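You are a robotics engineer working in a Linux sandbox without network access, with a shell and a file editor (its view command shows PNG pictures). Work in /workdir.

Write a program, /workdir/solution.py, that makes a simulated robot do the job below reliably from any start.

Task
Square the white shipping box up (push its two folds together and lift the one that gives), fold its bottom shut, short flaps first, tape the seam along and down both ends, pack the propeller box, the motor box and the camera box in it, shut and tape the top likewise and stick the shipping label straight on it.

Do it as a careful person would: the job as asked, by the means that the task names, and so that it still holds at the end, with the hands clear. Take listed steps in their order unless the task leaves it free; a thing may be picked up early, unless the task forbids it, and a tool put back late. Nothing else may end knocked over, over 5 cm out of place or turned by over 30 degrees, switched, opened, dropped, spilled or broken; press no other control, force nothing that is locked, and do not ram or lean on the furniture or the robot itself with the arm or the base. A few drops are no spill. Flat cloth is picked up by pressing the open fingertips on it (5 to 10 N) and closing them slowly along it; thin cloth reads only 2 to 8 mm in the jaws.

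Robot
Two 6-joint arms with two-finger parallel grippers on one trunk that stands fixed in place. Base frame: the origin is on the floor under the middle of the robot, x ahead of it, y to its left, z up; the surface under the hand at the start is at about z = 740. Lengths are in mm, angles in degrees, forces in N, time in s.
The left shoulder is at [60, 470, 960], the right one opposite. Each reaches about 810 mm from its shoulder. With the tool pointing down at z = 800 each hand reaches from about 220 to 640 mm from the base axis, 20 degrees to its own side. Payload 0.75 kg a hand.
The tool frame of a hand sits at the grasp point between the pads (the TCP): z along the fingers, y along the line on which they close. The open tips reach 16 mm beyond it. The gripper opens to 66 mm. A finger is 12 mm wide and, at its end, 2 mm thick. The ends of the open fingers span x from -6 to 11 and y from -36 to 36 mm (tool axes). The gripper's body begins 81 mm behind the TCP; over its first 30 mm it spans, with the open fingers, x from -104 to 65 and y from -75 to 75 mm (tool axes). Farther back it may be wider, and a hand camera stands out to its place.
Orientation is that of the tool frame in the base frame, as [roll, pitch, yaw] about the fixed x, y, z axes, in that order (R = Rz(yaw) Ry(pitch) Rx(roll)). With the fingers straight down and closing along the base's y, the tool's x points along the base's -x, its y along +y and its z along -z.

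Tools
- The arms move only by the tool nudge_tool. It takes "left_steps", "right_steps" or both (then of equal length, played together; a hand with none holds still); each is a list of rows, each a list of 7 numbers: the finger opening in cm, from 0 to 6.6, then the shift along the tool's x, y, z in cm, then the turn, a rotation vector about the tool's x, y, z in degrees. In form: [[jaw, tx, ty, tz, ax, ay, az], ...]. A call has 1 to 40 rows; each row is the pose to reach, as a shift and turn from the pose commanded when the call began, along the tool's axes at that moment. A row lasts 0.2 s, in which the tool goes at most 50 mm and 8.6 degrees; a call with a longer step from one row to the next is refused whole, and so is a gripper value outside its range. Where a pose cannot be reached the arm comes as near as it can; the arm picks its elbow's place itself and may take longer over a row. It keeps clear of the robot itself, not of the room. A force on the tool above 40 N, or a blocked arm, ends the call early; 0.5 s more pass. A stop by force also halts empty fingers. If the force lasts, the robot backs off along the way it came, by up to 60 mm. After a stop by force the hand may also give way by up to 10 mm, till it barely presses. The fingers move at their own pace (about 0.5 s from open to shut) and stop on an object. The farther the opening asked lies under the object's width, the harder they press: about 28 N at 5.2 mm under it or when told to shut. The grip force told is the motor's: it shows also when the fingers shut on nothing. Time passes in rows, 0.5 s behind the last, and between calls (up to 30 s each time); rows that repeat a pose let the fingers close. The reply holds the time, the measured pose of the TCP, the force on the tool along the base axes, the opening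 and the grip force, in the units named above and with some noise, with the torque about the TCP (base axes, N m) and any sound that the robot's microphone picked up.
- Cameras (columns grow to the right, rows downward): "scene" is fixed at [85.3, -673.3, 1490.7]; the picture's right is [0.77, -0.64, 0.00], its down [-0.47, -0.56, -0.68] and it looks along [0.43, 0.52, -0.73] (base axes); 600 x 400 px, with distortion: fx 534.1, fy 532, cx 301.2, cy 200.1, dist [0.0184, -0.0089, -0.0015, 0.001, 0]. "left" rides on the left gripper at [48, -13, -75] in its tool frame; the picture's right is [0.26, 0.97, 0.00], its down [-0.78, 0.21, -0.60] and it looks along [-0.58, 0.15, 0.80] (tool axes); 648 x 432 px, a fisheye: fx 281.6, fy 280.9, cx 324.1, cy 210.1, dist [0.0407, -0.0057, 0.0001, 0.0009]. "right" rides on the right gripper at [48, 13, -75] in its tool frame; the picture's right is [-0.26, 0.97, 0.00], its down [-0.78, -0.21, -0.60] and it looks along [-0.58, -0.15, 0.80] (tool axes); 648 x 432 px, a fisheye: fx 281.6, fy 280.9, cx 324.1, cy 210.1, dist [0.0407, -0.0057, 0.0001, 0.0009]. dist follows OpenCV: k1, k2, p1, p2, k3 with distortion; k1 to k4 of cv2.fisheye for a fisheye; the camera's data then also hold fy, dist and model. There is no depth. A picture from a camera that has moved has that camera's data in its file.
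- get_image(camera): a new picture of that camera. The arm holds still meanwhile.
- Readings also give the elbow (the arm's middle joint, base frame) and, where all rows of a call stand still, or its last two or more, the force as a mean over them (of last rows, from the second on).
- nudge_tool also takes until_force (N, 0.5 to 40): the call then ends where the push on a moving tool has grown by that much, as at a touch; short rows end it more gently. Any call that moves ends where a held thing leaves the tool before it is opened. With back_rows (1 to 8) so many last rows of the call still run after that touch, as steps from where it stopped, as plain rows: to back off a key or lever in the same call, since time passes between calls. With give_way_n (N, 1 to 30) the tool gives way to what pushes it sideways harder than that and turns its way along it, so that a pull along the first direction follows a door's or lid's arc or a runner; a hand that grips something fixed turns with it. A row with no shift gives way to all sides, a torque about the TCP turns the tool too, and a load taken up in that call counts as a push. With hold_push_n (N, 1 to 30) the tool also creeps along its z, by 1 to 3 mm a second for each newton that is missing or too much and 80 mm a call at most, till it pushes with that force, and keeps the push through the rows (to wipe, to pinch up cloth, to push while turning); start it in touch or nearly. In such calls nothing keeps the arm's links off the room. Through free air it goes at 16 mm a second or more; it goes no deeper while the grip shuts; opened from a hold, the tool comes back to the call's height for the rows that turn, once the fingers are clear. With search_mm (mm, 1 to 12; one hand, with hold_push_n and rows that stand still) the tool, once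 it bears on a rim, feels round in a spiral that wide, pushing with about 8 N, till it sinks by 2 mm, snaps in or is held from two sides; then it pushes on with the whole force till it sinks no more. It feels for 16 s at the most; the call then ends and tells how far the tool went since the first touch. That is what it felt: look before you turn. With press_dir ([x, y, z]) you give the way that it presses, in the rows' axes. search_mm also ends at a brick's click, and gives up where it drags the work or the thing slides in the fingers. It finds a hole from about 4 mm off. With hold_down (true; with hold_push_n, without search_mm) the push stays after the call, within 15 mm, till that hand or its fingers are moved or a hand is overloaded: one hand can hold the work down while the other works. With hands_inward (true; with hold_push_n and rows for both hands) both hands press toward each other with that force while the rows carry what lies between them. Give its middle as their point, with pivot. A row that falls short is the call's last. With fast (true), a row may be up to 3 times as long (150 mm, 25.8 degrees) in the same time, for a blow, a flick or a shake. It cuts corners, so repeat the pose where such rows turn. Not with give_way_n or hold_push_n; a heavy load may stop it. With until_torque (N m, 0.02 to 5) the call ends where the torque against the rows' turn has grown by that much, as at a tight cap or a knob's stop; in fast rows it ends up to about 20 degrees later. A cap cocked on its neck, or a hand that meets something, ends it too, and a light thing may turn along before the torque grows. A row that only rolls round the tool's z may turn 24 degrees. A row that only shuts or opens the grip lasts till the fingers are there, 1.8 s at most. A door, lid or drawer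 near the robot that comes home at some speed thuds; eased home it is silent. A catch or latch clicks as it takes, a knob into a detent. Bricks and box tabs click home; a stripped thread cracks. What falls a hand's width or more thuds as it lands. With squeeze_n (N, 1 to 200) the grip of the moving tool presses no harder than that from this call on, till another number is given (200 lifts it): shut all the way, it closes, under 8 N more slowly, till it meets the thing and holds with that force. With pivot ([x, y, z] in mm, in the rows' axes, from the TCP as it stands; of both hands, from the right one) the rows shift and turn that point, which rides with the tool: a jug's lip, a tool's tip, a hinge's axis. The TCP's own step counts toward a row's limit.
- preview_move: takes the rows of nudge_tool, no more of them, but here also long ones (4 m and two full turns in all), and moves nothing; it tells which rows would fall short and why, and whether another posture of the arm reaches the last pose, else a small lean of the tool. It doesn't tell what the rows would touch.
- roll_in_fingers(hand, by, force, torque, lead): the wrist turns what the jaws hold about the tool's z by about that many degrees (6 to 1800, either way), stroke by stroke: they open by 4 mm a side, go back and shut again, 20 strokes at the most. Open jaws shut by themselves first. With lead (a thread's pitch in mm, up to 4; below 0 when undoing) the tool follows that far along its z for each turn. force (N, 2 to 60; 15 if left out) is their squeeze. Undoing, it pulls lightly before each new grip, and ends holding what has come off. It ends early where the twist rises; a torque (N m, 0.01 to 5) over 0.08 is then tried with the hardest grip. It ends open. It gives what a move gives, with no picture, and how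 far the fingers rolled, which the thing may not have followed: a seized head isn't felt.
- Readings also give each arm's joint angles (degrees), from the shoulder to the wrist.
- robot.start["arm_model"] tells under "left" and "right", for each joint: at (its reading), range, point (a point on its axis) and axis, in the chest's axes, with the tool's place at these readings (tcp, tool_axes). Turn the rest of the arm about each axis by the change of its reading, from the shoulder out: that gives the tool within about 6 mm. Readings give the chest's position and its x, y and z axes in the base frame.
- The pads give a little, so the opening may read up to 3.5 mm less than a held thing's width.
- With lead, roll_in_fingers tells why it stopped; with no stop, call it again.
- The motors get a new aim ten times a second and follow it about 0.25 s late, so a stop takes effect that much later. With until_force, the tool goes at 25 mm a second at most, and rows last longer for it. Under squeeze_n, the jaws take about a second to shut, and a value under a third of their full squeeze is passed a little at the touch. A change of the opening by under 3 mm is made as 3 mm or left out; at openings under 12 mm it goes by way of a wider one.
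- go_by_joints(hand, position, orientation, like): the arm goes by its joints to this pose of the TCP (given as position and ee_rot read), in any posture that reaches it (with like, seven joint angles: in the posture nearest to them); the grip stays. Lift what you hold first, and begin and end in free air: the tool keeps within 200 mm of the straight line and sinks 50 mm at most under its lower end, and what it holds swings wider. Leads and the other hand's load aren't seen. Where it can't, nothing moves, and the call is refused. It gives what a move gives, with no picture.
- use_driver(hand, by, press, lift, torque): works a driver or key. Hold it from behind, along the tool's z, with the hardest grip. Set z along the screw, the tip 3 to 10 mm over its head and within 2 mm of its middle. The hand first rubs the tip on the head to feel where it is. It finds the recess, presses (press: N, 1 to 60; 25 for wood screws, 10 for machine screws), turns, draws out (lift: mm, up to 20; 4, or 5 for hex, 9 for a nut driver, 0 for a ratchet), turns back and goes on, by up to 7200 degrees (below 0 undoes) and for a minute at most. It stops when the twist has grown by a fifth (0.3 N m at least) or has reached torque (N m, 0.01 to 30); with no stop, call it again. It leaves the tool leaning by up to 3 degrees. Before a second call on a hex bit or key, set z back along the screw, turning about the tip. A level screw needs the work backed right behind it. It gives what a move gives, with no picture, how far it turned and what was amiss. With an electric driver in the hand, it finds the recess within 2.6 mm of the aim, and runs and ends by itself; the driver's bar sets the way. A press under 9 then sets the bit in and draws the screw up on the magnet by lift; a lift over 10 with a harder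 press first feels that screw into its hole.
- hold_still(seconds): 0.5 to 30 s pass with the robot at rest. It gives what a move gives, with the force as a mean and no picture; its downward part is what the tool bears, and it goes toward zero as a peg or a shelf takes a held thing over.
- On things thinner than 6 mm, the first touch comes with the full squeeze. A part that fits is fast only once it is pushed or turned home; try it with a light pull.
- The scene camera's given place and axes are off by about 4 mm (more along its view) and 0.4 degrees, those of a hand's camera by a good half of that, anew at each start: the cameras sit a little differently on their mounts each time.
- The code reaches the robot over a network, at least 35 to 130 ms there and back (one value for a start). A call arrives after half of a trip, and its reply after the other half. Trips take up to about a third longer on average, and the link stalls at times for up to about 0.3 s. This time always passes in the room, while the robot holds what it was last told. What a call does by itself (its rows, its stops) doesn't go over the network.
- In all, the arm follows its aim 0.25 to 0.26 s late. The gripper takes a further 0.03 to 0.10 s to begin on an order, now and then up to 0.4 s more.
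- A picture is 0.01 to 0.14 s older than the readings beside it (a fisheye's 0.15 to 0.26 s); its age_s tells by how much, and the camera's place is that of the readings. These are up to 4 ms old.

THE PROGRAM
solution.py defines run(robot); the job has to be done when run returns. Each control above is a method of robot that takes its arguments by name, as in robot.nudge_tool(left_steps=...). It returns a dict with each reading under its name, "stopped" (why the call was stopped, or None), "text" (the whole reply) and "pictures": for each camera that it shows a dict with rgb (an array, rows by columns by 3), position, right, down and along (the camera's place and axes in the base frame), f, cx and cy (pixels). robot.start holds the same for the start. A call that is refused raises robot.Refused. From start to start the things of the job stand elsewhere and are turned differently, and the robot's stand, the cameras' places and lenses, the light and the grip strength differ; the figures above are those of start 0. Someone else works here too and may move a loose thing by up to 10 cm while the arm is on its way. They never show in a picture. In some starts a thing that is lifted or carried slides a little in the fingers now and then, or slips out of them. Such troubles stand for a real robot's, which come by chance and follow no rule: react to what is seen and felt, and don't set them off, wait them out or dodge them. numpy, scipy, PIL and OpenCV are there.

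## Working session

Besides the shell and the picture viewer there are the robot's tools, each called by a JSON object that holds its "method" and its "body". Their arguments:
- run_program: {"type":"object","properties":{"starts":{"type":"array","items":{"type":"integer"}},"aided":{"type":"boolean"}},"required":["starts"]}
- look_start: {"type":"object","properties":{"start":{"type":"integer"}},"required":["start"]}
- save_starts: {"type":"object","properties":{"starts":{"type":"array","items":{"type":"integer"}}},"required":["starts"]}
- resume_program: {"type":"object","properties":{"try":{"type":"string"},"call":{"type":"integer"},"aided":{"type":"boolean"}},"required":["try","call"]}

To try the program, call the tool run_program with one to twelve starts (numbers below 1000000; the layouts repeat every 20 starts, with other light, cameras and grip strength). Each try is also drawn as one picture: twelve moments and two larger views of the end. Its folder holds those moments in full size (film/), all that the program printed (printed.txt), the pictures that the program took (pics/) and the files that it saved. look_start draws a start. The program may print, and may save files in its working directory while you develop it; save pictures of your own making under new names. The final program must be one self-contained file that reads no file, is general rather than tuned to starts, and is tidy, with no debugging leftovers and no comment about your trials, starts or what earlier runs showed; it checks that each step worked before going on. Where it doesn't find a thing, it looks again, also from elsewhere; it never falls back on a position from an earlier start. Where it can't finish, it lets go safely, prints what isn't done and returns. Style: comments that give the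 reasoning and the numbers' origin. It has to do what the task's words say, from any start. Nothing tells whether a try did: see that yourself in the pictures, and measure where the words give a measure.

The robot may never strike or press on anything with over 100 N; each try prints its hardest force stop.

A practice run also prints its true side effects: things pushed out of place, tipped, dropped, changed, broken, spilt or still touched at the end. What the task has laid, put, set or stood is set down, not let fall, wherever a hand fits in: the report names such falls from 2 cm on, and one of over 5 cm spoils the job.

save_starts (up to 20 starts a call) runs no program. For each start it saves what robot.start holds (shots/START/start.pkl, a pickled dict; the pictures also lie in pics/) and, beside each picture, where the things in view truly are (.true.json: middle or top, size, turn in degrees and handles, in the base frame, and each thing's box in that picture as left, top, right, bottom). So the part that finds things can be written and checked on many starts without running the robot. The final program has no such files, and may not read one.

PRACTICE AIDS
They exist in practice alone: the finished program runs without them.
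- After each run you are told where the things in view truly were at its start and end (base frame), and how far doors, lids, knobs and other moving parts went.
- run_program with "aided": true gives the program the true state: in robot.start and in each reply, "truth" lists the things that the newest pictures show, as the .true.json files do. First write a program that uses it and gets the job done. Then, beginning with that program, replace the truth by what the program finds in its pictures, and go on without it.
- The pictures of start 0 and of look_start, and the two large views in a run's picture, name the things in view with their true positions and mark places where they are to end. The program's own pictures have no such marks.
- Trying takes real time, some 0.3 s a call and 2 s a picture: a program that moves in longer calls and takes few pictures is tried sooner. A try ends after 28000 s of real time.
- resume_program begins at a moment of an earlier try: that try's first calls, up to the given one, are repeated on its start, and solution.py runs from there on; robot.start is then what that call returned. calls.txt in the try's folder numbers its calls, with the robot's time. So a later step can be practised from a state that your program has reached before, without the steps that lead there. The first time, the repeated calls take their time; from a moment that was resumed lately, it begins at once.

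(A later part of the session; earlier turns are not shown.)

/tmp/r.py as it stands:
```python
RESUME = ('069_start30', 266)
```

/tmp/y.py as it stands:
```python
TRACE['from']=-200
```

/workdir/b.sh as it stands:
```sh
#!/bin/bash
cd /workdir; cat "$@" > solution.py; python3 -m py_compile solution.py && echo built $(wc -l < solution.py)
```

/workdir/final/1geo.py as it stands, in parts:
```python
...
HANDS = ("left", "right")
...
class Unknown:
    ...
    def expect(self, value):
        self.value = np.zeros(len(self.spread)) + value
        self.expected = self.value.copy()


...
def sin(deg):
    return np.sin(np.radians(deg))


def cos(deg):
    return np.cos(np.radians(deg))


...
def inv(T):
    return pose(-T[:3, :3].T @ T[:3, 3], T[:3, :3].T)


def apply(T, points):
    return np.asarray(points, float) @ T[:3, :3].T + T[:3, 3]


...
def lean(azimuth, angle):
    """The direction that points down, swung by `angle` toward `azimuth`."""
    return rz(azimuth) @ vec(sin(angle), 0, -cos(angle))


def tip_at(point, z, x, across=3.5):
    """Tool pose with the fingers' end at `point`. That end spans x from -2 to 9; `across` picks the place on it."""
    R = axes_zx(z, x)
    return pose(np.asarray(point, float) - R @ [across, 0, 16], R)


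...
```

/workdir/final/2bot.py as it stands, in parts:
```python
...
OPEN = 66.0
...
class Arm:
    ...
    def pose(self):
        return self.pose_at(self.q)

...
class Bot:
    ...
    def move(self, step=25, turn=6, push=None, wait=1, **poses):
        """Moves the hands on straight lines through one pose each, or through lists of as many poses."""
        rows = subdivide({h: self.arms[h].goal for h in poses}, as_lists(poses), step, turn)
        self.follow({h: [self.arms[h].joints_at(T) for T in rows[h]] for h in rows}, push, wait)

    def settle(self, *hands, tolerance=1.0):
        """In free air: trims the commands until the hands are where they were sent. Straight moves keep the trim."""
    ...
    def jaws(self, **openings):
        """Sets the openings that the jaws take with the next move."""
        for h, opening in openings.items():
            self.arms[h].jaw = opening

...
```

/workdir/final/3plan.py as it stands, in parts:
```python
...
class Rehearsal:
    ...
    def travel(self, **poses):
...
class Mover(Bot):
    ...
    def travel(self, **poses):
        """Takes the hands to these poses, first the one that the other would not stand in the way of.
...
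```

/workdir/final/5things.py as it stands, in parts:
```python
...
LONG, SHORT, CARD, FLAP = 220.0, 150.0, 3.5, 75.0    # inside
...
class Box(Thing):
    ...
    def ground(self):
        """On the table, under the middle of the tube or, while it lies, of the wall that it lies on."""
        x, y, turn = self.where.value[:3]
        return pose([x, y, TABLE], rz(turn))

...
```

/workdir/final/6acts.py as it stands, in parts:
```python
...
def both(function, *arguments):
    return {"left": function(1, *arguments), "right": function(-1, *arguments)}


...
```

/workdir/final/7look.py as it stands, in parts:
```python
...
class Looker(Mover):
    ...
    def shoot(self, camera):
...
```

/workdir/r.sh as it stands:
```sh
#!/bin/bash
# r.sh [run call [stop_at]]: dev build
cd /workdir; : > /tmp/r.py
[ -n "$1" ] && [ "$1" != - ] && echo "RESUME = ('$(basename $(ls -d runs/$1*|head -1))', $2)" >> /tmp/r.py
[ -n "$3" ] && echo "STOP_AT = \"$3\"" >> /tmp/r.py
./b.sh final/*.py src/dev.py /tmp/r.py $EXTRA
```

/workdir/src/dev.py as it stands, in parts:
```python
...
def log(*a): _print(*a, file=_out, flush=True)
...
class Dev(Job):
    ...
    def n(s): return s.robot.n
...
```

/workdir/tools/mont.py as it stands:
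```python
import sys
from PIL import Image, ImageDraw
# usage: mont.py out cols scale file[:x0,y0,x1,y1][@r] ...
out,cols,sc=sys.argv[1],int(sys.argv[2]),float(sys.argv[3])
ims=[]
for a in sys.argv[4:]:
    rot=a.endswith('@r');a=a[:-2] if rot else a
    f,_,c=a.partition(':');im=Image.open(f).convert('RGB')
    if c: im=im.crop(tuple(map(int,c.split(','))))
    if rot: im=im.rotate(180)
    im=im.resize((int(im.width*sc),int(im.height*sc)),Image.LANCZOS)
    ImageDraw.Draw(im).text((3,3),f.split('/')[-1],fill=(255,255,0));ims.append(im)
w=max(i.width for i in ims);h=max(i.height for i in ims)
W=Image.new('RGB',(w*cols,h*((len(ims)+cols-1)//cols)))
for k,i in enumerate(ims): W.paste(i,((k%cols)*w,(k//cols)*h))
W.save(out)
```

```bash
cd /workdir; cat src/trace.py; cut -c1-200 runs/069_start25/out.txt | head -60; ls runs/069_start25; cat tools/off.py tools/pr.sh
```

```text
TRACE = {}
_move = Dev.move
def _tmove(s, *a, **k):
    _move(s, *a, **k)
    if s.gun.holder and 'right' in k:
        rim = s.box.rim(); G = inv(rim) @ s.gun.frame(); p = apply(G, s.gun.tip)
        if abs(p[0]) < 30 and p[1] > TRACE.get('from', -999) and p[2] < 60:
            arm = s.arms['right']; goal = apply(inv(rim) @ arm.goal @ s.gun.in_hand, s.gun.tip); F = rim[:3, :3].T @ s.reply['right_force']
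            s.shoot('scene'); t = s.robot.truth; g = t['blue tape gun']; b = t['white shipping box']
            if 'off' not in TRACE:
                W = [T @ [CARD / 2, 0, 0, 1] for T in s.box.frames()[6::3]]; TRACE['off'] = min((w[:3] - b['centre'] for w in W), key=np.linalg.norm); TRACE['b'] = np.array(b['centre'])
            c, hd = (apply(inv(rim), np.array(x) + TRACE['off']) for x in (g['centre'], g['handles'][0]))
            n0 = G[:3, :3] @ unit([93.4, 17.3, 0]); w = np.cross(n0, unit(c - hd)); R = rotv(np.degrees(w)) @ G[:3, :3]
            log('    ', s.n(), 'goal', goal, 'read', p, 'true', c + R @ s.gun.tip, 'twist', np.degrees(w), 'F', F.round(), 'box', (rim[:3, :3].T @ (b['centre'] - TRACE['b'])).round()[:2], 'gap', arm.opening, *s.robot.heard); s.robot.heard = []
Dev.move = _tmove
_attempt = Dev.attempt
def _once(s, name, act):
    _attempt(s, name, act)
    if TRACE.get('once', True): raise SystemExit
Dev.attempt = _once
  survey propeller box [295.5 386.3  26.8] 0.80
  survey motor box [389.5 274.4 -19.6] 0.75
  survey camera box [292.7 176.1   3.2] 0.74
  survey shipping box [355.1 -42.8 -13.6   2.4] 0.83
  survey tape gun [ 395.  -416.9   -7. ] 0.69
  survey label [506.1 241.9  35.2] 0.72
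  err left [-0.4  0.5  0.   3.9  1.4 -0.2  3.  -2.3 -0.5 -0.   0.1]
  err right [ 0.1  0.2 -0.1  1.  -2.6  0.5 -3.2  2.8 -0.4 -0.1 -0.1]
STEP 51 lay the tape gun ready t=96 cpu=5
  51 pick tape g room 60 ()
   55 arrive tape gun [ 396.1 -417.5  769. ] -6.9 met 0.69 | off [8.1 7.5 0. ] yaw -9.0 tilt 0
   61 hold tape gun [ 396.  -418.7  771.7] -8.2 met 0.79 | off [8.  5.3 2.7] yaw -9.0 tilt 0 grasp moved [ 0.2 -0.5  1.2] [ 0.4  1.3 -1.4] gap 21.6
  62 put tape g room 50 ()
   63 hold tape gun [ 394.4 -417.7  845.3] -7.1 met 0.81 | off [ 8.4  6.3 -0.7] yaw -8.0 tilt 3 grasp moved [ 0.1 -0.1 -2. ] [-0.2 -3.9  0.9] gap 21.6
   65 hold tape gun [ 419.1 -580.   838.2] 0.1 met 0.61 | off [9.1 6.  1.2] yaw -1.0 tilt 1 grasp moved [0.  0.  0.6] [0.1 0.  0.1] gap 21.6
   80 look tape gun [ 417.5 -578.5  769. ] 1.7 met -1.00 | off [7.5 8.5 0. ] yaw 0.0 tilt 0 []
STEP 80 open the flat box t=131 cpu=6
  80 slide shippi room 14 (0, (36, -90), (0, 1)) [ 389.7 -100.4   13.5    2.4]
   96 look lying [389.3 -96.6  13.3   2.4] fl [0. 0. 0. 0.] met 0.78 | off [ 1.3  6.4 -0.2] yaw -77.0 tilt 0 BB=0 BT=0 BW=178 FB=0 LB=0 LW=2 RB=-0 RT=-0 RW=2 ['0.76', '0.78']
  96 open_up shippi room 20 ()
   114 look lying [388.9 -78.8  13.8   2.6] fl [0. 0. 0. 0.] met 0.80 | off [ 0.9  6.2 -0.2] yaw -77.0 tilt 0 BB=0 BT=0 BW=178 FB=0 LB=0 LW=2 RB=-0 RT=0 RW=2 ['0.78', '0.76', '0.77', '0.76', '0.80']
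STEP 114 open the flat box t=201 cpu=16
  114 pick camera room 42 ()
   118 arrive camera box [292.2 176.  757. ] 3.2 met 0.74 | off [-0.8  5.   0. ] yaw -177.0 tilt 0
   123 hold camera box [292.3 177.5 755.3] 3.1 met 0.68 | off [-0.7  4.5 -1.7] yaw -178.0 tilt 0 grasp moved [-0.7 -0.8 -1.5] [-0.1 -1.1  0.1] gap 46.7
  124 put camera room 32 ()
   125 hold camera box [291.6 178.  835.4] 3.6 met 0.82 | off [-0.4  5.  -1.6] yaw -177.0 tilt 0 grasp moved [-0.1 -0.1  0.1] [ 0.1 -0.  -0. ] gap 46.7
   127 hold camera box [430.2 423.1 825.1] 44.7 met 0.86 | off [-3.8  6.1 -2.9] yaw -136.0 tilt 1 grasp moved [-0.   0.  -0.2] [0.2 0.2 0. ] gap 46.7
  134 open_up shippi room 20 ()
   153 look lying [388.1 -76.5  13.6   2.7] fl [0. 0. 0. 0.] met 0.79 | off [ 2.1  6.5 -0.2] yaw -77.0 tilt 0 BB=0 BT=0 BW=178 FB=0 LB=0 LT=0 LW=2 RB=0 RT=0 RW=2 ['0.79', '0.78', '0.79', '0.78', '0.78
STEP 153 open the flat box t=265 cpu=17
  153 open_up shippi room 20 ()
   171 look lying [388.6 -74.7  13.5   2.5] fl [0. 0. 0. 0.] met 0.82 | off [ 1.6  6.3 -0.2] yaw -77.0 tilt 0 BB=0 BT=0 BW=178 FB=0 LB=0 LT=0 LW=2 RB=0 RT=-0 RW=2 ['0.79', '0.82', '0.82', '0.79', '0.8
STEP 171 open the flat box t=299 cpu=18
  171 open_up shippi room 20 ()
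   191 look lying [384.7 -56.5  13.7   2.6] fl [0. 0. 0. 0.] met 0.79 | off [ 1.7  6.5 -0.2] yaw -77.0 tilt 0 BB=0 BT=0 BW=178 FB=0 LB=0 LT=0 LW=2 RB=0 RT=-0 RW=2 ['0.76', '0.78', '0.77', '0.79', '0.7
STEP 191 open the flat box t=334 cpu=19
  191 open_up shippi room 20 ()
   209 look lying [385.8 -54.   13.5   2.4] fl [0. 0. 0. 0.] met 0.80 | off [ 1.8  6.  -0.2] yaw -77.0 tilt 0 BB=0 BT=0 BW=178 FB=0 LB=0 LT=0 LW=2 RB=0 RT=-0 RW=2 ['0.77', '0.79', '0.79', '0.80', '0.8
PRINT Giving up: could not open the flat box. Not done: open the flat box; stand the box bottom up; square the box; fold the bottom's short flaps; fold the bottom's long flaps; tape the bottom; turn t
END 212 t=376 cpu=20
calls.txt
cams.pkl
film
film.png
out.txt
pics
printed.txt
solution.py
state114.pkl
state153.pkl
state171.pkl
state191.pkl
state51.pkl
state80.pkl
"""offline view of a run: J=load(run,state); shot(n); draw(shots,things)"""
import sys,pickle,glob,json,os
from PIL import Image,ImageDraw
for f in sorted(glob.glob('/workdir/final/[1-9]*.py')): exec(compile(open(f).read(),f,'exec'))
np.set_printoptions(suppress=True,linewidth=200,precision=1)
class Unpick(pickle.Unpickler):
    def persistent_load(s,k): return None if k=='robot' else globals()[k]
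def load(run,n):
    global RUN,CAMS
    RUN=glob.glob('/workdir/runs/%s*'%run)[0];CAMS=pickle.load(open(RUN+'/cams.pkl','rb'))
    J=Job.__new__(Job);J.__dict__.update(Unpick(open(RUN+'/state%d.pkl'%n,'rb')).load());return J
def shot(n):
    cam,T,*B=CAMS[n];P=sorted((p for p in glob.glob(RUN+'/pics/*.png') if '/000_' not in p),key=lambda p:int(p.split('/')[-1].split('_')[0]));f=P[sorted(CAMS).index(n)-len(CAMS)][:-4];assert f.endswith(cam),(f,cam);pic=json.load(open(f+'.json'));pic['rgb']=np.array(Image.open(f+'.png').convert('RGB'))
    pic.setdefault('model','pinhole')
    s=Shot(pic,lambda:T,[],B[0] if B else np.array([[0,0,-9000,1.]]));s.n=n;return s
PAL=np.array([(0,110,0),(255,255,255),(255,255,0),(255,0,0),(0,0,255),(255,140,0),(90,90,90),(0,0,0),(140,80,20)],np.uint8)
def draw(shots,things,others=(),kinds=True,cols=None,reach=3,out='/workdir/v/m.png',crop=None):
    rows=[]
    for s in shots:
        im=s.rgb.copy();pts=[]
        for t,(solid,P,N,off) in edge_matches(s,things,others,reach).items():
            for p,o in zip(s.pixels(P),off):
                if np.isfinite(p).all(): cv2.circle(im,(int(round(p[0])),int(round(p[1]))),1,(0,255,255) if abs(o)<1.5 else (255,0,255),-1);pts.append(p)
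        ims=[im]+([PAL[s.kind]] if kinds else [])
        if crop and pts:
            c=np.clip(np.mean(pts,axis=0),crop/2,np.array(im.shape[1::-1])-crop/2).astype(int);ims=[i[c[1]-crop//2:c[1]+crop//2,c[0]-crop//2:c[0]+crop//2] for i in ims]
        else: ims=[np.pad(i,((0,432-i.shape[0]),(0,648-i.shape[1]),(0,0))) for i in ims]
        ims[0]=cv2.putText(np.ascontiguousarray(ims[0]),str(s.n),(3,14),0,0.5,(255,255,0));rows.append(np.hstack(ims))
    cols=cols or 1;rows+=[rows[0]*0]*(-len(rows)%cols)
    Image.fromarray(np.vstack([np.hstack(rows[k:k+cols]) for k in range(0,len(rows),cols)])).save(out)
#!/bin/bash
# latest run's print, compact
R=$(ls -d /workdir/runs/*_start* | tail -1); cut -c1-${1:-230} $R/out.txt
```

```bash
cd /workdir; cat > src/trace_open.py <<'E'
TRACE = {}
_move = Dev.move
def _tmove(s, *a, **k):
    _move(s, *a, **k)
    if TRACE.get('on'):
        G = inv(s.box.ground()); out = []
        for h, x in (('left', 9), ('right', -2)):
            arm = s.arms[h]; tips = [apply(G @ T, [[x, -33, 16], [x, 33, 16]]) for T in (arm.goal, arm.pose)]
            out += [h[0], 'goal', tips[0].mean(axis=0), 'read', tips[1].mean(axis=0), 'dz %.1f' % (tips[1][1, 2] - tips[1][0, 2]), 'F', (G[:3, :3] @ s.reply[h + '_force']).round()]
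        s.shoot('scene'); t = s.robot.truth; b = t['white shipping box']
        if TRACE.get('pics'): s.shoot('left'); s.shoot('right')
        log('    ', s.n(), *out, 'box', apply(G, b['centre']), b.get('tilt'), ' '.join(''.join(w[0] for w in k.replace('white shipping ', '').split()[1:3]).upper() + '=%.0f' % v['now'] for k, v in sorted(t.items()) if 'now' in v and 'wall' in k))
Dev.move = _tmove
_do = Dev.do
def _tdo(s, action, *a, **k):
    TRACE['on'] = action is open_up
    try: _do(s, action, *a, **k)
    finally: TRACE['on'] = False
Dev.do = _tdo
_attempt = Dev.attempt
def _once(s, name, act):
    _attempt(s, name, act)
    if TRACE.get('once', True): raise SystemExit
Dev.attempt = _once
E
echo "TRACE['pics']=True" > /tmp/y.py; EXTRA="src/trace_open.py /tmp/y.py" ./r.sh 069_start25 153
```

```text
built 2306
```

{"method": "resume_program", "body": {"try": "069_start25", "call": 153, "aided": true}}

```text
start 25: the program ran to its end; ended at 304 s after 43 calls; force stops 0; side effects: none; picture: runs/073_start25/film.png
truly, at the start (base frame, mm): white shipping box middle [354.0, -49.0, 742.0], turned -104.0 degrees; propeller box middle [299.0, 381.0, 755.0], turned 26.0 degrees; white shipping box inside top [311.0, -38.0, 818.0], turned -104.0 degrees; motor box middle [392.0, 268.0, 760.0], turned -111.0 degrees; camera box middle [293.0, 171.0, 757.0], turned -177.0 degrees; shipping label middle [509.0, 235.0, 815.0], turned -55.0 degrees; white shipping box left wall middle [363.0, -15.0, 748.0], turned to 2.0 degrees (shut 90.0, open 0.0); label feeder middle [530.0, 250.0, 777.0], turned -55.0 degrees; white shipping box left bottom flap middle [280.0, 6.0, 748.0], turned to 0.0 degrees (shut 90.0, open 0.0); white shipping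 box left top flap middle [445.0, -36.0, 748.0], turned to 0.0 degrees (shut 90.0, open 0.0); white shipping box front bottom flap middle [268.0, -27.0, 742.0], turned to 0.0 degrees (shut 90.0, open 0.0); white shipping box front top flap middle [440.0, -71.0, 742.0], turned to 0.0 degrees (shut 90.0, open 0.0); white shipping box back wall middle [317.0, -194.0, 751.0], turned to 178.0 degrees (shut 90.0, open 0.0); white shipping box back bottom flap middle [231.0, -172.0, 751.0], turned to 0.0 degrees (shut 90.0, open 0.0); white shipping box back top flap middle [403.0, -216.0, 751.0], turned to 0.0 degrees (shut 90.0, open 0.0); green clip-in battery middle [330.0, 597.0, 754.0], turned -90.0 degrees
truly, at the end (base frame, mm): white shipping box middle [387.0, -74.0, 742.0], turned -77.0 degrees; propeller box middle [299.0, 381.0, 755.0], turned 26.0 degrees; white shipping box inside top [343.0, -84.0, 818.0], turned -77.0 degrees; motor box middle [392.0, 268.0, 760.0], turned -111.0 degrees; camera box middle [435.0, 414.0, 757.0], turned -136.0 degrees; shipping label middle [509.0, 235.0, 815.0], turned -55.0 degrees; white shipping box back wall middle [415.0, -194.0, 831.0], turned to 145.5 degrees (shut 90.0, open 0.0); white shipping box left bottom flap middle [293.0, -45.0, 788.0], turned to 0.0 degrees (shut 90.0, open 0.0); white shipping box left wall middle [376.0, -26.0, 788.0], turned to 34.5 degrees (shut 90.0, open 0.0); white shipping box back top flap middle [501.0, -174.0, 831.0], turned to 0.1 degrees (shut 90.0, open 0.0); white shipping box right wall middle [426.0, -243.0, 785.0], turned to 34.5 degrees (shut 90.0, open 0.0); white shipping box back bottom flap middle [328.0, -214.0, 831.0], turned to 0.1 degrees (shut 90.0, open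 0.0); white shipping box right top flap middle [508.0, -223.0, 785.0], turned to 0.0 degrees (shut 90.0, open 0.0); white shipping box right bottom flap middle [343.0, -261.0, 785.0], turned to 0.1 degrees (shut 90.0, open 0.0); white shipping box left top flap middle [459.0, -7.0, 788.0], turned to 0.0 degrees (shut 90.0, open 0.0); white shipping box front bottom flap middle [300.0, -94.0, 742.0], turned to 1.0 degrees (shut 90.0, open 0.0)
truly, parts that move: white shipping box left wall turns from 90 (shut) to 0 (open) degrees: 2 at the start, 2 to 89.7 on the way, 34.5 at the end; white shipping box left bottom flap turns from 90 (shut) to 0 (open) degrees: 0 at the start, 0 to 0 on the way, 0 at the end; white shipping box left top flap turns from 90 (shut) to 0 (open) degrees: 0 at the start, 0 to 0 on the way, 0 at the end; white shipping box front bottom flap turns from 90 (shut) to 0 (open) degrees: 0 at the start, 0 to 1.1 on the way, 1 at the end; white shipping box front top flap turns from 90 (shut) to 0 (open) degrees: 0 at the start, 0 to 0.3 on the way, 0.3 at the end; white shipping box back wall turns from 90 (shut) to 0 (open) degrees: 178 at the start, 90.3 to 178 on the way, 145.5 at the end; white shipping box back bottom flap turns from 90 (shut) to 0 (open) degrees: 0 at the start, 0 to 0.1 on the way, 0.1 at the end; white shipping box back top flap turns from 90 (shut) to 0 (open) degrees: 0 at the start, 0 to 0.1 on the way, 0.1 at the end
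```

```bash
cd /workdir; tools/pr.sh 260; ls $(ls -d runs/*_start* | tail -1)/pics | grep png | tr '\n' ' '
```

```text
STEP 153 open the flat box t=0 cpu=0
  153 open_up shippi room 20 ()
     162 l goal [ -0.  132.5   5. ] read [  1.8 130.2   7.4] dz 0.1 F [-2.  3.  4.] r goal [   0. -272.   10.] read [   0.1 -270.8   11.2] dz -0.3 F [-9.  1.  4.] box [-3.6 -5.8  2. ] 0 BW=178 LW=2 RW=2
     171 l goal [ -0.  120.5  -1. ] read [ -1.3 122.1  -1.9] dz 0.2 F [-5. 12.  3.] r goal [   0. -260.    4.] read [   2.2 -261.4    6. ] dz -0.3 F [10. -2. -6.] box [-2.6 -6.   2. ] 0 BW=178 LW=2 RW=2
     175 l goal [ -0.  120.5  -1. ] read [ -1.5 120.4  -2.4] dz 0.1 F [-5. 25.  4.] r goal [   0. -260.    4.] read [   1.  -259.3    4.3] dz -0.0 F [ -5. -12.   8.] box [-2.1 -4.1  2. ] 0 BW=178 LW=2 RW=2
     179 l goal [  0. 121.  -1.] read [ -0.8 121.7  -1.1] dz 0.1 F [ 4.  0. -7.] r goal [   0.  -257.7   29.9] read [   0.1 -255.3   29.9] dz 0.0 F [  8. -13.  -6.] box [-1.9 -3.1  2. ] 0 BW=169 LW=11 RW=11
     183 l goal [ -0.  119.8  -1. ] read [  1.4 123.6  -2.5] dz -0.1 F [1. 4. 8.] r goal [   0.  -108.6  143.9] read [   6.2 -109.3  153.9] dz -1.0 F [-10.  -4.  12.] box [-0.7  1.8  5. ] 2 BW=90 LW=90 RW=90
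     187 l goal [ -0.  119.8  -1. ] read [  1.2 123.5  -2.5] dz -0.3 F [1. 3. 7.] r goal [   0.  -272.   120.4] read [  -0.1 -272.2  117.6] dz 0.3 F [-0.  1. -7.] box [-0.5  2.7  4. ] 1 BW=144 LW=36 RW=36
     191 l goal [ -0.  129.8  60. ] read [  0.6 131.2  58.3] dz 0.0 F [ 4. -9. -8.] r goal [   0.  -272.   120.4] read [   0.6 -272.5  118.7] dz 0.1 F [ 1.  1. -5.] box [-0.5  2.7  2. ] 0 BW=146 LW=34 RW=34
   196 look lying [387.9 -67.7  13.6  34.7] fl [0. 0. 0. 0.] met 0.78 | off [ 0.9  6.3 -0.2] yaw -77.0 tilt 0 BW=146 LW=34 RW=34
END 196 t=304 cpu=2
184_right.png 187_left.png 188_right.png 189_scene.png 191_scene.png 192_left.png 193_right.png 200_scene.png 201_left.png 202_right.png 204_scene.png 205_left.png 206_right.png 208_scene.png 209_left.png 210_right.png 212_scene.png 213_left.png 214_right.png 216_scene.png 217_left.png 218_right.png 220_scene.png 221_left.png 222_right.png 225_scene.png 226_left.png 227_right.png 
```

```bash
cd /workdir; diff <(sed -n '/^def open_up/,/^def stand_up/p' runs/069_start25/solution.py) <(sed -n '/^def open_up/,/^def stand_up/p' solution.py); diff <(sed -n '/^class Arm/,/^# Keeping clear/p' runs/069_start25/solution.py) <(sed -n '/^class Arm/,/^# Keeping clear/p' solution.py); sed -n '154,172p' runs/069_start25/calls.txt | cut -c1-200; R=runs/073_start25/pics; python3 tools/mont.py v/m.png 2 1 $R/201_left.png $R/202_right.png $R/205_left.png $R/206_right.png
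```

```text
10c10
<         self.jaw = OPEN
---
>         self.jaw = self.jaw_sent = OPEN
100c100
<                 arm.cmd = part[-1]
---
>                 arm.cmd, arm.jaw_sent = part[-1], arm.jaw
164,166c164,166
<         for _ in range(2):
<             if not self.send({h: [self.arms[h].cmd] for h in openings}, wait=2):
<                 return
---
>         still = {h: [self.arms[h].cmd] for h in openings if openings[h] != self.arms[h].jaw_sent}
>         if still and self.send(still, wait=2):
>             self.send({h: [self.arms[h].cmd] for h in still}, wait=2)
154 268.5 s nudge_tool
155 270.9 s nudge_tool
156 271.1 s get_image
157 271.2 s get_image
158 271.3 s get_image
159 273.1 s nudge_tool
160 273.9 s nudge_tool
161 275.9 s nudge_tool
162 277.3 s nudge_tool
163 278.9 s nudge_tool
164 285.9 s nudge_tool
165 291.0 s nudge_tool
166 293.0 s nudge_tool
167 294.8 s nudge_tool
168 298.6 s nudge_tool
169 298.7 s get_image
170 298.8 s get_image
171 298.9 s get_image
172 302.1 s nudge_tool
```

View /workdir/v/m.png

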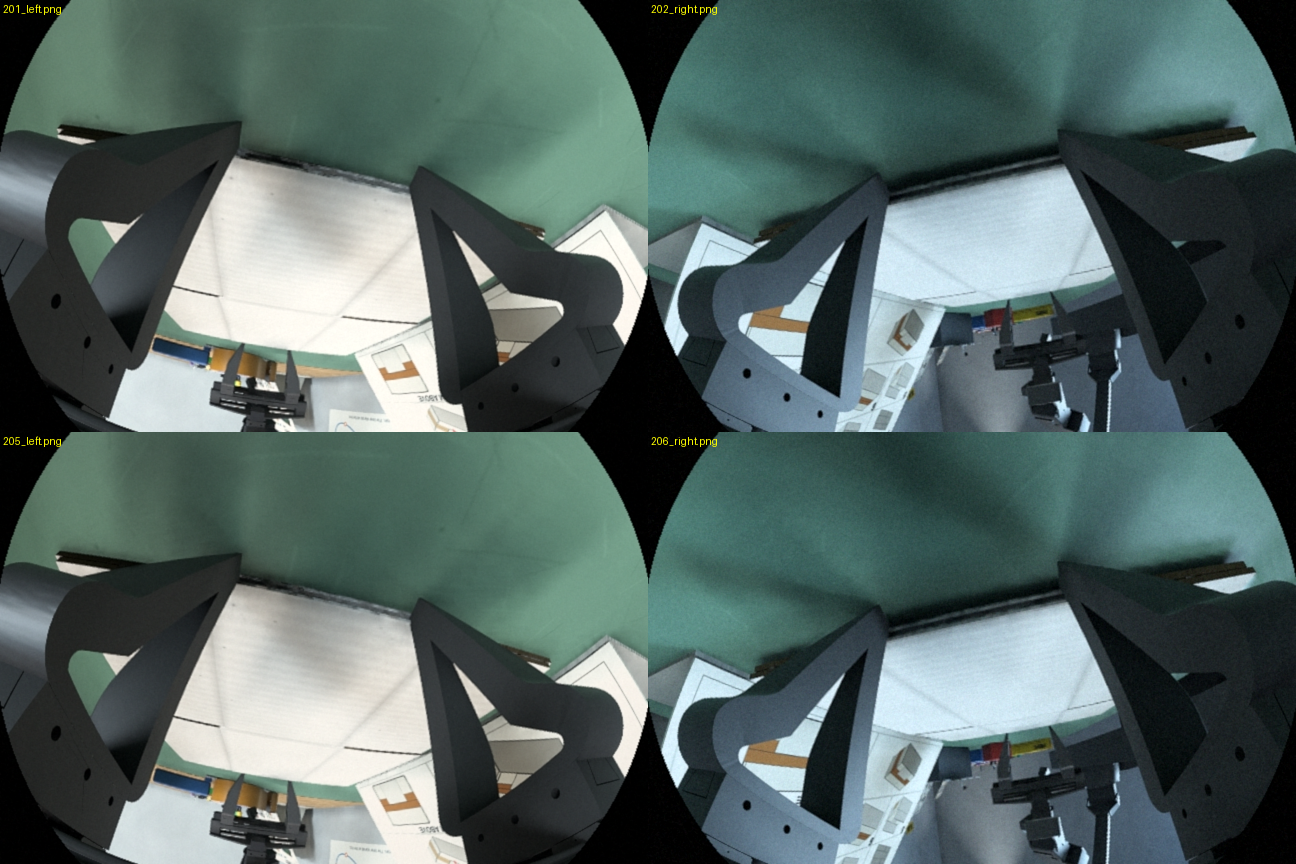

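```bash
cd /workdir; cat > src/scan_open.py <<'E'
def truth_box(s):
    s.shoot('scene'); t = s.robot.truth; b = t['white shipping box']
    c = [v['now'] if 'back' not in k else 180 - v['now'] for k, v in t.items() if 'now' in v and 'wall' in k and v['n'] == s.n()]
    return np.array(b['centre'], float), b.get('yaw'), b.get('tilt'), (c or [np.nan])[0]
def scan(s):
    box = s.box; p0, y0, *_ = truth_box(s); w0 = box.where.value.copy(); first = True
    for sl, sr, hr, F in SCAN:
        ground = box.ground()
        def left(out=0, height=0): return ground @ tip_at([0, LONG / 2 + 11 * cos(sl) + out, height], lean(-90, sl), Y, 9)
        def right(corner, out=0, height=0):
            return ground @ tip_at([0, -LONG / 2 - SHORT * cos(corner) - out, 11 * sin(sr) + height + SHORT * sin(corner)], lean(90, sr), -Y, -2)
        s.jaws(left=OPEN, right=OPEN)
        if first: s.travel(left=left(13, 45), right=right(0, 13, 45)); first = False
        s.move(left=left(10, 6), right=right(0, 10, 6), step=10); s.settle(*HANDS, tolerance=1.5)
        down = {h: -3 * Z for h in HANDS}
        s.move(left=left(8, -1), right=right(0, 8, -1), step=3, push=down)
        G = inv(ground); zs = [apply(G @ s.pose(h), [9, 0, 16])[2] for h in HANDS]
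        if hr: down['right'] = 0 * Z
        zr = zs[1] + hr
        s.move(left=left(0, zs[0]), right=right(0, 0, zr), step=3, push=down)
        sq = both(lambda side: -F * side * ground[:3, 1])
        s.move(left=[left(0, zs[0])] * 3, right=[right(0, 0, zr)] * 3, push={h: sq[h] + down[h] for h in HANDS})
        a = truth_box(s); z1 = [apply(G @ s.pose(h), [9, 0, 16]) for h in HANDS]
        s.move(left=[left(0, zs[0])] * 3, right=[right(c, 0, zr) for c in (2.5, 5, 7.5)], push={'left': sq['left'] + down['left'], 'right': sq['right']})
        b = truth_box(s); z2 = [apply(G @ s.pose(h), [9, 0, 16]) for h in HANDS]
        log((sl, sr, hr, F), 'table', np.array(zs), 'sq', z1[0][1:], z1[1][1:], 'c %.1f' % a[3], '| lift', z2[0][1:], z2[1][1:], 'tilt', b[2], 'c %.1f' % b[3])
        s.move(left=[left(0, zs[0])] * 3, right=[right(c, 0, zr) for c in (7.5, 4, 1)], push=both(lambda side: -4 * side * ground[:3, 1]))
        s.move(left=[left(6, 2), left(10, 8)], right=[right(0, 6, 2), right(0, 10, 8)], step=6)
        p, y, _, c = truth_box(s)
        box.where.expect(w0 + [*(p - p0)[:2], y - y0, 0])
        if c > 3.2: log('rest', c)
    raise SystemExit
Dev.open_box = scan
E
cat > /tmp/y.py <<'E'
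SCAN = [(sl, sr, hr, 16) for sl in (17, 22, 27, 32) for sr, hr in ((28, 0), (28, 3), (35, 0), (35, 2.5), (42, 0))]
E
EXTRA="src/scan_open.py /tmp/y.py" ./r.sh 069_start25 153
```

```text
built 2315
```

{"method": "resume_program", "body": {"try": "069_start25", "call": 153, "aided": true}}

```text
start 25: the program ran to its end; ended at 510 s after 247 calls; force stops 0; side effects: none; picture: runs/074_start25/film.png
truly, at the start (base frame, mm): white shipping box middle [354.0, -49.0, 742.0], turned -104.0 degrees; propeller box middle [299.0, 381.0, 755.0], turned 26.0 degrees; white shipping box inside top [311.0, -38.0, 818.0], turned -104.0 degrees; motor box middle [392.0, 268.0, 760.0], turned -111.0 degrees; camera box middle [293.0, 171.0, 757.0], turned -177.0 degrees; shipping label middle [509.0, 235.0, 815.0], turned -55.0 degrees; white shipping box left wall middle [363.0, -15.0, 748.0], turned to 2.0 degrees (shut 90.0, open 0.0); label feeder middle [530.0, 250.0, 777.0], turned -55.0 degrees; white shipping box left bottom flap middle [280.0, 6.0, 748.0], turned to 0.0 degrees (shut 90.0, open 0.0); white shipping box left top flap middle [445.0, -36.0, 748.0], turned to 0.0 degrees (shut 90.0, open 0.0); white shipping box front bottom flap middle [268.0, -27.0, 742.0], turned to 0.0 degrees (shut 90.0, open 0.0); white shipping box front top flap middle [440.0, -71.0, 742.0], turned to 0.0 degrees (shut 90.0, open 0.0); white shipping box back wall middle [317.0, -194.0, 751.0], turned to 178.0 degrees (shut 90.0, open 0.0); white shipping box back bottom flap middle [231.0, -172.0, 751.0], turned to 0.0 degrees (shut 90.0, open 0.0); white shipping box back top flap middle [403.0, -216.0, 751.0], turned to 0.0 degrees (shut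 90.0, open 0.0); green clip-in battery middle [330.0, 597.0, 754.0], turned -90.0 degrees
truly, at the end (base frame, mm): white shipping box middle [394.0, -82.0, 742.0], turned -74.0 degrees; propeller box middle [299.0, 381.0, 755.0], turned 26.0 degrees; white shipping box inside top [352.0, -95.0, 818.0], turned -74.0 degrees; motor box middle [392.0, 268.0, 760.0], turned -111.0 degrees; camera box middle [435.0, 414.0, 757.0], turned -136.0 degrees; shipping label middle [509.0, 235.0, 815.0], turned -55.0 degrees; white shipping box left wall middle [385.0, -49.0, 748.0], turned to 2.0 degrees (shut 90.0, open 0.0); white shipping box right wall middle [445.0, -261.0, 744.0], turned to 2.0 degrees (shut 90.0, open 0.0); white shipping box left top flap middle [467.0, -25.0, 748.0], turned to -0.0 degrees (shut 90.0, open 0.0); white shipping box left bottom flap middle [303.0, -72.0, 748.0], turned to -0.0 degrees (shut 90.0, open 0.0); white shipping box right bottom flap middle [363.0, -284.0, 744.0], turned to 0.2 degrees (shut 90.0, open 0.0); white shipping box right top flap middle [527.0, -237.0, 744.0], turned to 0.1 degrees (shut 90.0, open 0.0); white shipping box back wall middle [435.0, -227.0, 751.0], turned to 178.0 degrees (shut 90.0, open 0.0); white shipping box front top flap middle [480.0, -58.0, 742.0], turned to 0.3 degrees (shut 90.0, open 0.0); white shipping box front bottom flap middle [309.0, -107.0, 742.0], turned to 0.3 degrees (shut 90.0, open 0.0); white shipping box back bottom flap middle [350.0, -251.0, 751.0], turned to 0.1 degrees (shut 90.0, open 0.0)
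truly, parts that move: white shipping box left wall turns from 90 (shut) to 0 (open) degrees: 2 at the start, 2 to 10.4 on the way, 2 at the end; white shipping box left bottom flap turns from 90 (shut) to 0 (open) degrees: 0 at the start, 0 to 0.1 on the way, -0 at the end; white shipping box left top flap turns from 90 (shut) to 0 (open) degrees: 0 at the start, 0 to 0 on the way, -0 at the end; white shipping box front bottom flap turns from 90 (shut) to 0 (open) degrees: 0 at the start, 0 to 0.3 on the way, 0.3 at the end; white shipping box front top flap turns from 90 (shut) to 0 (open) degrees: 0 at the start, 0 to 0.3 on the way, 0.3 at the end; white shipping box back wall turns from 90 (shut) to 0 (open) degrees: 178 at the start, 169.6 to 178 on the way, 178 at the end; white shipping box back bottom flap turns from 90 (shut) to 0 (open) degrees: 0 at the start, 0 to 0.1 on the way, 0.1 at the end; white shipping box back top flap turns from 90 (shut) to 0 (open) degrees: 0 at the start, 0 to 0.1 on the way, 0.1 at the end
```

```bash
cd /workdir; tools/pr.sh 200
```

```text
STEP 153 open the flat box t=0 cpu=0
(17, 28, 0, 16) table [-1.3 -0.7] sq [121.7  -2.3] [-267.8   -0.9] c 2.0 | lift [120.5  -1.4] [-267.7   16.8] tilt 1 c 5.7
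(17, 28, 3, 16) table [-2.7 -0.7] sq [121.   -2.6] [-267.9    2.2] c 2.0 | lift [120.9  -2.8] [-266.9   22. ] tilt 2 c 3.8
(17, 35, 0, 16) table [-2.4 -0.9] sq [120.3  -2.4] [-268.5   -0.9] c 2.0 | lift [120.1  -2.5] [-266.9   18.2] tilt 0 c 7.8
(17, 35, 2.5, 16) table [-2.7 -0.8] sq [123.2  -2.6] [-265.3    2.5] c 2.0 | lift [115.1  -1.2] [-250.    20.8] tilt 0 c 2.0
(17, 42, 0, 16) table [-1.7 -0.8] sq [119.7  -2.3] [-268.    -0.9] c 2.0 | lift [120.3  -2.1] [-265.2   20.2] tilt 0 c 9.8
(22, 28, 0, 16) table [-2.9 -0.9] sq [120.9  -2.6] [-267.5   -1.1] c 2.0 | lift [120.8  -2.6] [-267.3   18.1] tilt 2 c 3.8
(22, 28, 3, 16) table [-2.5 -1. ] sq [119.   -2.1] [-269.6    1.8] c 2.0 | lift [119.2  -2.2] [-267.5   21.4] tilt 0 c 9.6
(22, 35, 0, 16) table [-2.7 -0.8] sq [121.4  -2.7] [-266.5   -1. ] c 2.0 | lift [121.3  -2.8] [-265.5   18.3] tilt 2 c 3.3
(22, 35, 2.5, 16) table [-2.4 -0.6] sq [122.3  -2.6] [-265.4    2. ] c 2.8 | lift [122.   -2.9] [-264.4   19.9] tilt 0 c 8.5
(22, 42, 0, 16) table [-2.5 -1. ] sq [122.2  -2.6] [-264.6   -0.9] c 2.0 | lift [120.6  -2.2] [-264.6   17.3] tilt 0 c 8.9
(27, 28, 0, 16) table [-2.3 -0.6] sq [119.3  -2.4] [-268.3   -0.6] c 2.0 | lift [119.6  -2.1] [-266.9   18.2] tilt 1 c 8.5
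(27, 28, 3, 16) table [-2.5 -0.5] sq [121.7  -2.3] [-266.4    2.2] c 2.2 | lift [121.2  -2.3] [-266.4   19.6] tilt 2 c 3.3
(27, 35, 0, 16) table [-1.6 -0.8] sq [119.2  -2.1] [-267.6   -0.2] c 2.0 | lift [118.9  -1.3] [-266.2   21.3] tilt 1 c 10.4
(27, 35, 2.5, 16) table [-2.3 -0.8] sq [119.6  -2.3] [-267.4    2.6] c 2.0 | lift [114.9  -0.4] [-250.3   22.4] tilt 0 c 2.0
(27, 42, 0, 16) table [-2.5 -0.7] sq [118.4  -2.4] [-267.5   -0.9] c 2.2 | lift [119.   -2.1] [-265.3   19.5] tilt 1 c 10.0
(32, 28, 0, 16) table [-2.1 -0.8] sq [118.5  -1.7] [-268.4   -1. ] c 2.0 | lift [117.5  -1.5] [-268.1   18.3] tilt 3 c 2.0
(32, 28, 3, 16) table [-2.2 -0.5] sq [118.7  -2. ] [-268.6    3.7] c 2.0 | lift [113.8   0.4] [-249.    24.4] tilt 0 c 2.0
(32, 35, 0, 16) table [-2.1 -0.7] sq [116.8  -1.4] [-268.8   -0.8] c 2.0 | lift [116.9  -1. ] [-267.6   18.8] tilt 3 c 2.0
(32, 35, 2.5, 16) table [-2.3 -0.8] sq [118.2  -1.2] [-267.3    3.2] c 2.0 | lift [116.8  -1.4] [-249.5   22.4] tilt 0 c 2.0
(32, 42, 0, 16) table [-2.1 -0.9] sq [118.2  -2.2] [-267.3   -1. ] c 2.0 | lift [116.9   0.5] [-264.5   17.2] tilt 3 c 2.0
END 400 t=510 cpu=2
```

```bash
cd /workdir; cat > /tmp/y.py <<'E'
SCAN = [(sl, sr, 0, F) for F in (16, 22) for sl in (12, 19, 25) for sr in (34, 38, 42, 46)]
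E
EXTRA="src/scan_open.py /tmp/y.py" ./r.sh 069_start25 153
```

```text
built 2315
```

{"method": "resume_program", "body": {"try": "069_start25", "call": 153, "aided": true}}

```text
start 25: the program ran to its end; ended at 551 s after 291 calls; force stops 0; side effects: none; picture: runs/075_start25/film.png
truly, at the start (base frame, mm): white shipping box middle [354.0, -49.0, 742.0], turned -104.0 degrees; propeller box middle [299.0, 381.0, 755.0], turned 26.0 degrees; white shipping box inside top [311.0, -38.0, 818.0], turned -104.0 degrees; motor box middle [392.0, 268.0, 760.0], turned -111.0 degrees; camera box middle [293.0, 171.0, 757.0], turned -177.0 degrees; shipping label middle [509.0, 235.0, 815.0], turned -55.0 degrees; white shipping box left wall middle [363.0, -15.0, 748.0], turned to 2.0 degrees (shut 90.0, open 0.0); label feeder middle [530.0, 250.0, 777.0], turned -55.0 degrees; white shipping box left bottom flap middle [280.0, 6.0, 748.0], turned to 0.0 degrees (shut 90.0, open 0.0); white shipping box left top flap middle [445.0, -36.0, 748.0], turned to 0.0 degrees (shut 90.0, open 0.0); white shipping box front bottom flap middle [268.0, -27.0, 742.0], turned to 0.0 degrees (shut 90.0, open 0.0); white shipping box front top flap middle [440.0, -71.0, 742.0], turned to 0.0 degrees (shut 90.0, open 0.0); white shipping box back wall middle [317.0, -194.0, 751.0], turned to 178.0 degrees (shut 90.0, open 0.0); white shipping box back bottom flap middle [231.0, -172.0, 751.0], turned to 0.0 degrees (shut 90.0, open 0.0); white shipping box back top flap middle [403.0, -216.0, 751.0], turned to 0.0 degrees (shut 90.0, open 0.0); green clip-in battery middle [330.0, 597.0, 754.0], turned -90.0 degrees
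truly, at the end (base frame, mm): white shipping box middle [391.0, -65.0, 742.0], turned -77.0 degrees; propeller box middle [299.0, 381.0, 755.0], turned 26.0 degrees; white shipping box inside top [348.0, -75.0, 818.0], turned -77.0 degrees; motor box middle [392.0, 268.0, 760.0], turned -111.0 degrees; camera box middle [435.0, 414.0, 757.0], turned -136.0 degrees; shipping label middle [509.0, 235.0, 815.0], turned -55.0 degrees; white shipping box left wall middle [384.0, -31.0, 748.0], turned to 2.0 degrees (shut 90.0, open 0.0); white shipping box right wall middle [433.0, -246.0, 744.0], turned to 2.0 degrees (shut 90.0, open 0.0); white shipping box left top flap middle [466.0, -12.0, 748.0], turned to 0.0 degrees (shut 90.0, open 0.0); white shipping box left bottom flap middle [301.0, -50.0, 748.0], turned to 0.0 degrees (shut 90.0, open 0.0); white shipping box right top flap middle [516.0, -227.0, 745.0], turned to 0.2 degrees (shut 90.0, open 0.0); white shipping box right bottom flap middle [350.0, -265.0, 745.0], turned to 0.3 degrees (shut 90.0, open 0.0); white shipping box back wall middle [425.0, -211.0, 751.0], turned to 178.0 degrees (shut 90.0, open 0.0); white shipping box front top flap middle [478.0, -45.0, 742.0], turned to 0.3 degrees (shut 90.0, open 0.0); white shipping box front bottom flap middle [305.0, -85.0, 742.0], turned to 0.4 degrees (shut 90.0, open 0.0); white shipping box back top flap middle [512.0, -191.0, 751.0], turned to 0.1 degrees (shut 90.0, open 0.0)
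truly, parts that move: white shipping box left wall turns from 90 (shut) to 0 (open) degrees: 2 at the start, 2 to 10.2 on the way, 2 at the end; white shipping box left bottom flap turns from 90 (shut) to 0 (open) degrees: 0 at the start, 0 to 0.1 on the way, 0 at the end; white shipping box left top flap turns from 90 (shut) to 0 (open) degrees: 0 at the start, 0 to 0 on the way, 0 at the end; white shipping box front bottom flap turns from 90 (shut) to 0 (open) degrees: 0 at the start, 0 to 0.4 on the way, 0.4 at the end; white shipping box front top flap turns from 90 (shut) to 0 (open) degrees: 0 at the start, 0 to 0.4 on the way, 0.3 at the end; white shipping box back wall turns from 90 (shut) to 0 (open) degrees: 178 at the start, 169.8 to 178 on the way, 178 at the end; white shipping box back bottom flap turns from 90 (shut) to 0 (open) degrees: 0 at the start, 0 to 0.1 on the way, 0.1 at the end; white shipping box back top flap turns from 90 (shut) to 0 (open) degrees: 0 at the start, 0 to 0.1 on the way, 0.1 at the end
```

```bash
cd /workdir; tools/pr.sh 200
```

```text
STEP 153 open the flat box t=0 cpu=0
(12, 34, 0, 16) table [-2.7 -0.6] sq [120.4  -2.6] [-268.6   -1.1] c 2.0 | lift [120.6  -2.3] [-266.6   19.2] tilt 0 c 9.0
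(12, 38, 0, 16) table [-2.8 -0.7] sq [121.9  -2.5] [-266.9   -0.8] c 2.0 | lift [120.   -2.9] [-266.2   19. ] tilt 0 c 9.2
(12, 42, 0, 16) table [-2.  -0.8] sq [121.2  -2.4] [-266.6   -0.9] c 2.0 | lift [121.3  -2.3] [-264.6   19.4] tilt 0 c 9.5
(12, 46, 0, 16) table [-1.9 -0.9] sq [120.5  -1.7] [-267.    -0.7] c 2.0 | lift [120.6  -1.4] [-265.4   18.3] tilt 2 c 4.1
(19, 34, 0, 16) table [-2.6 -0.9] sq [120.   -2.3] [-269.    -0.8] c 2.0 | lift [119.8  -2.6] [-266.4   19. ] tilt 0 c 8.9
(19, 38, 0, 16) table [-2.6 -0.9] sq [119.5  -2.3] [-268.6   -0.6] c 2.0 | lift [119.8  -2.2] [-265.9   19.9] tilt 0 c 9.5
(19, 42, 0, 16) table [-2.7 -0.5] sq [118.7  -2.4] [-268.2    0.3] c 2.1 | lift [119.   -2.3] [-265.6   20.6] tilt 0 c 10.1
(19, 46, 0, 16) table [-2.6 -0.7] sq [121.6  -2.5] [-264.9   -0.3] c 2.2 | lift [121.2  -2.5] [-264.2   18.3] tilt 1 c 6.7
(25, 34, 0, 16) table [-2.2 -0.9] sq [121.6  -2.5] [-266.    -1.1] c 2.0 | lift [120.1  -2.6] [-265.6   18.4] tilt 0 c 9.2
(25, 38, 0, 16) table [-2.3 -0.9] sq [118.9  -2.3] [-267.4   -0.5] c 2.0 | lift [119.3  -2.2] [-265.6   18.7] tilt 0 c 9.4
(25, 42, 0, 16) table [-2.5 -0.8] sq [120.   -2.5] [-266.1   -1. ] c 2.0 | lift [119.5  -2.5] [-265.4   16.5] tilt 0 c 8.8
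(25, 46, 0, 16) table [-2.5 -0.7] sq [120.5  -2.7] [-265.3   -0. ] c 2.0 | lift [113.5  -1.4] [-248.8   20.7] tilt 0 c 2.0
(12, 34, 0, 22) table [-1.8 -0.8] sq [120.6  -1.1] [-268.5   -0.9] c 2.0 | lift [120.9  -2.1] [-265.8   20.8] tilt 0 c 9.7
(12, 38, 0, 22) table [-1.6 -0.9] sq [120.9  -2.6] [-268.    -1.1] c 2.0 | lift [120.8  -1.8] [-265.6   20.7] tilt 0 c 9.9
(12, 42, 0, 22) table [-1.5 -0.9] sq [121.  -2.] [-267.    -0.5] c 2.0 | lift [121.1  -1.2] [-264.9   19.2] tilt 0 c 9.6
(12, 46, 0, 22) table [-2.7 -0.8] sq [120.8  -2.8] [-266.3   -0.6] c 2.0 | lift [120.8  -2.2] [-264.7   18.4] tilt 0 c 9.5
(19, 34, 0, 22) table [-2.3 -0.9] sq [122.5  -2.4] [-266.1   -0.3] c 2.0 | lift [121.6  -2.6] [-264.5   18.7] tilt 0 c 8.8
(19, 38, 0, 22) table [-2.8 -0.7] sq [121.4  -2.7] [-266.4   -0.2] c 2.0 | lift [121.1  -2.6] [-264.6   18.6] tilt 0 c 9.1
(19, 42, 0, 22) table [-1.4 -0.9] sq [121.7  -0.9] [-266.2   -0.6] c 2.0 | lift [121.6  -0.8] [-265.1   18.9] tilt 3 c 2.5
(19, 46, 0, 22) table [-2.6 -1. ] sq [120.1  -2.5] [-266.2   -0.6] c 2.1 | lift [119.8  -2. ] [-264.6   20.5] tilt 0 c 10.2
(25, 34, 0, 22) table [-2.5 -0.8] sq [121.   -2.6] [-266.2   -1.1] c 2.0 | lift [120.9  -2.6] [-264.4   20.6] tilt 0 c 10.0
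(25, 38, 0, 22) table [-2.7 -0.8] sq [120.8  -2.5] [-265.7   -0.8] c 2.0 | lift [120.2  -2.6] [-264.3   20.5] tilt 0 c 10.2
(25, 42, 0, 22) table [-2.5 -0.9] sq [121.4  -2.4] [-264.5   -0.6] c 2.0 | lift [120.1  -2.3] [-264.3   17.1] tilt 0 c 9.1
(25, 46, 0, 22) table [-2.5 -1. ] sq [120.5  -2.2] [-264.8   -1. ] c 2.2 | lift [119.8  -2.3] [-263.6   19.7] tilt 1 c 10.1
END 444 t=551 cpu=3
```

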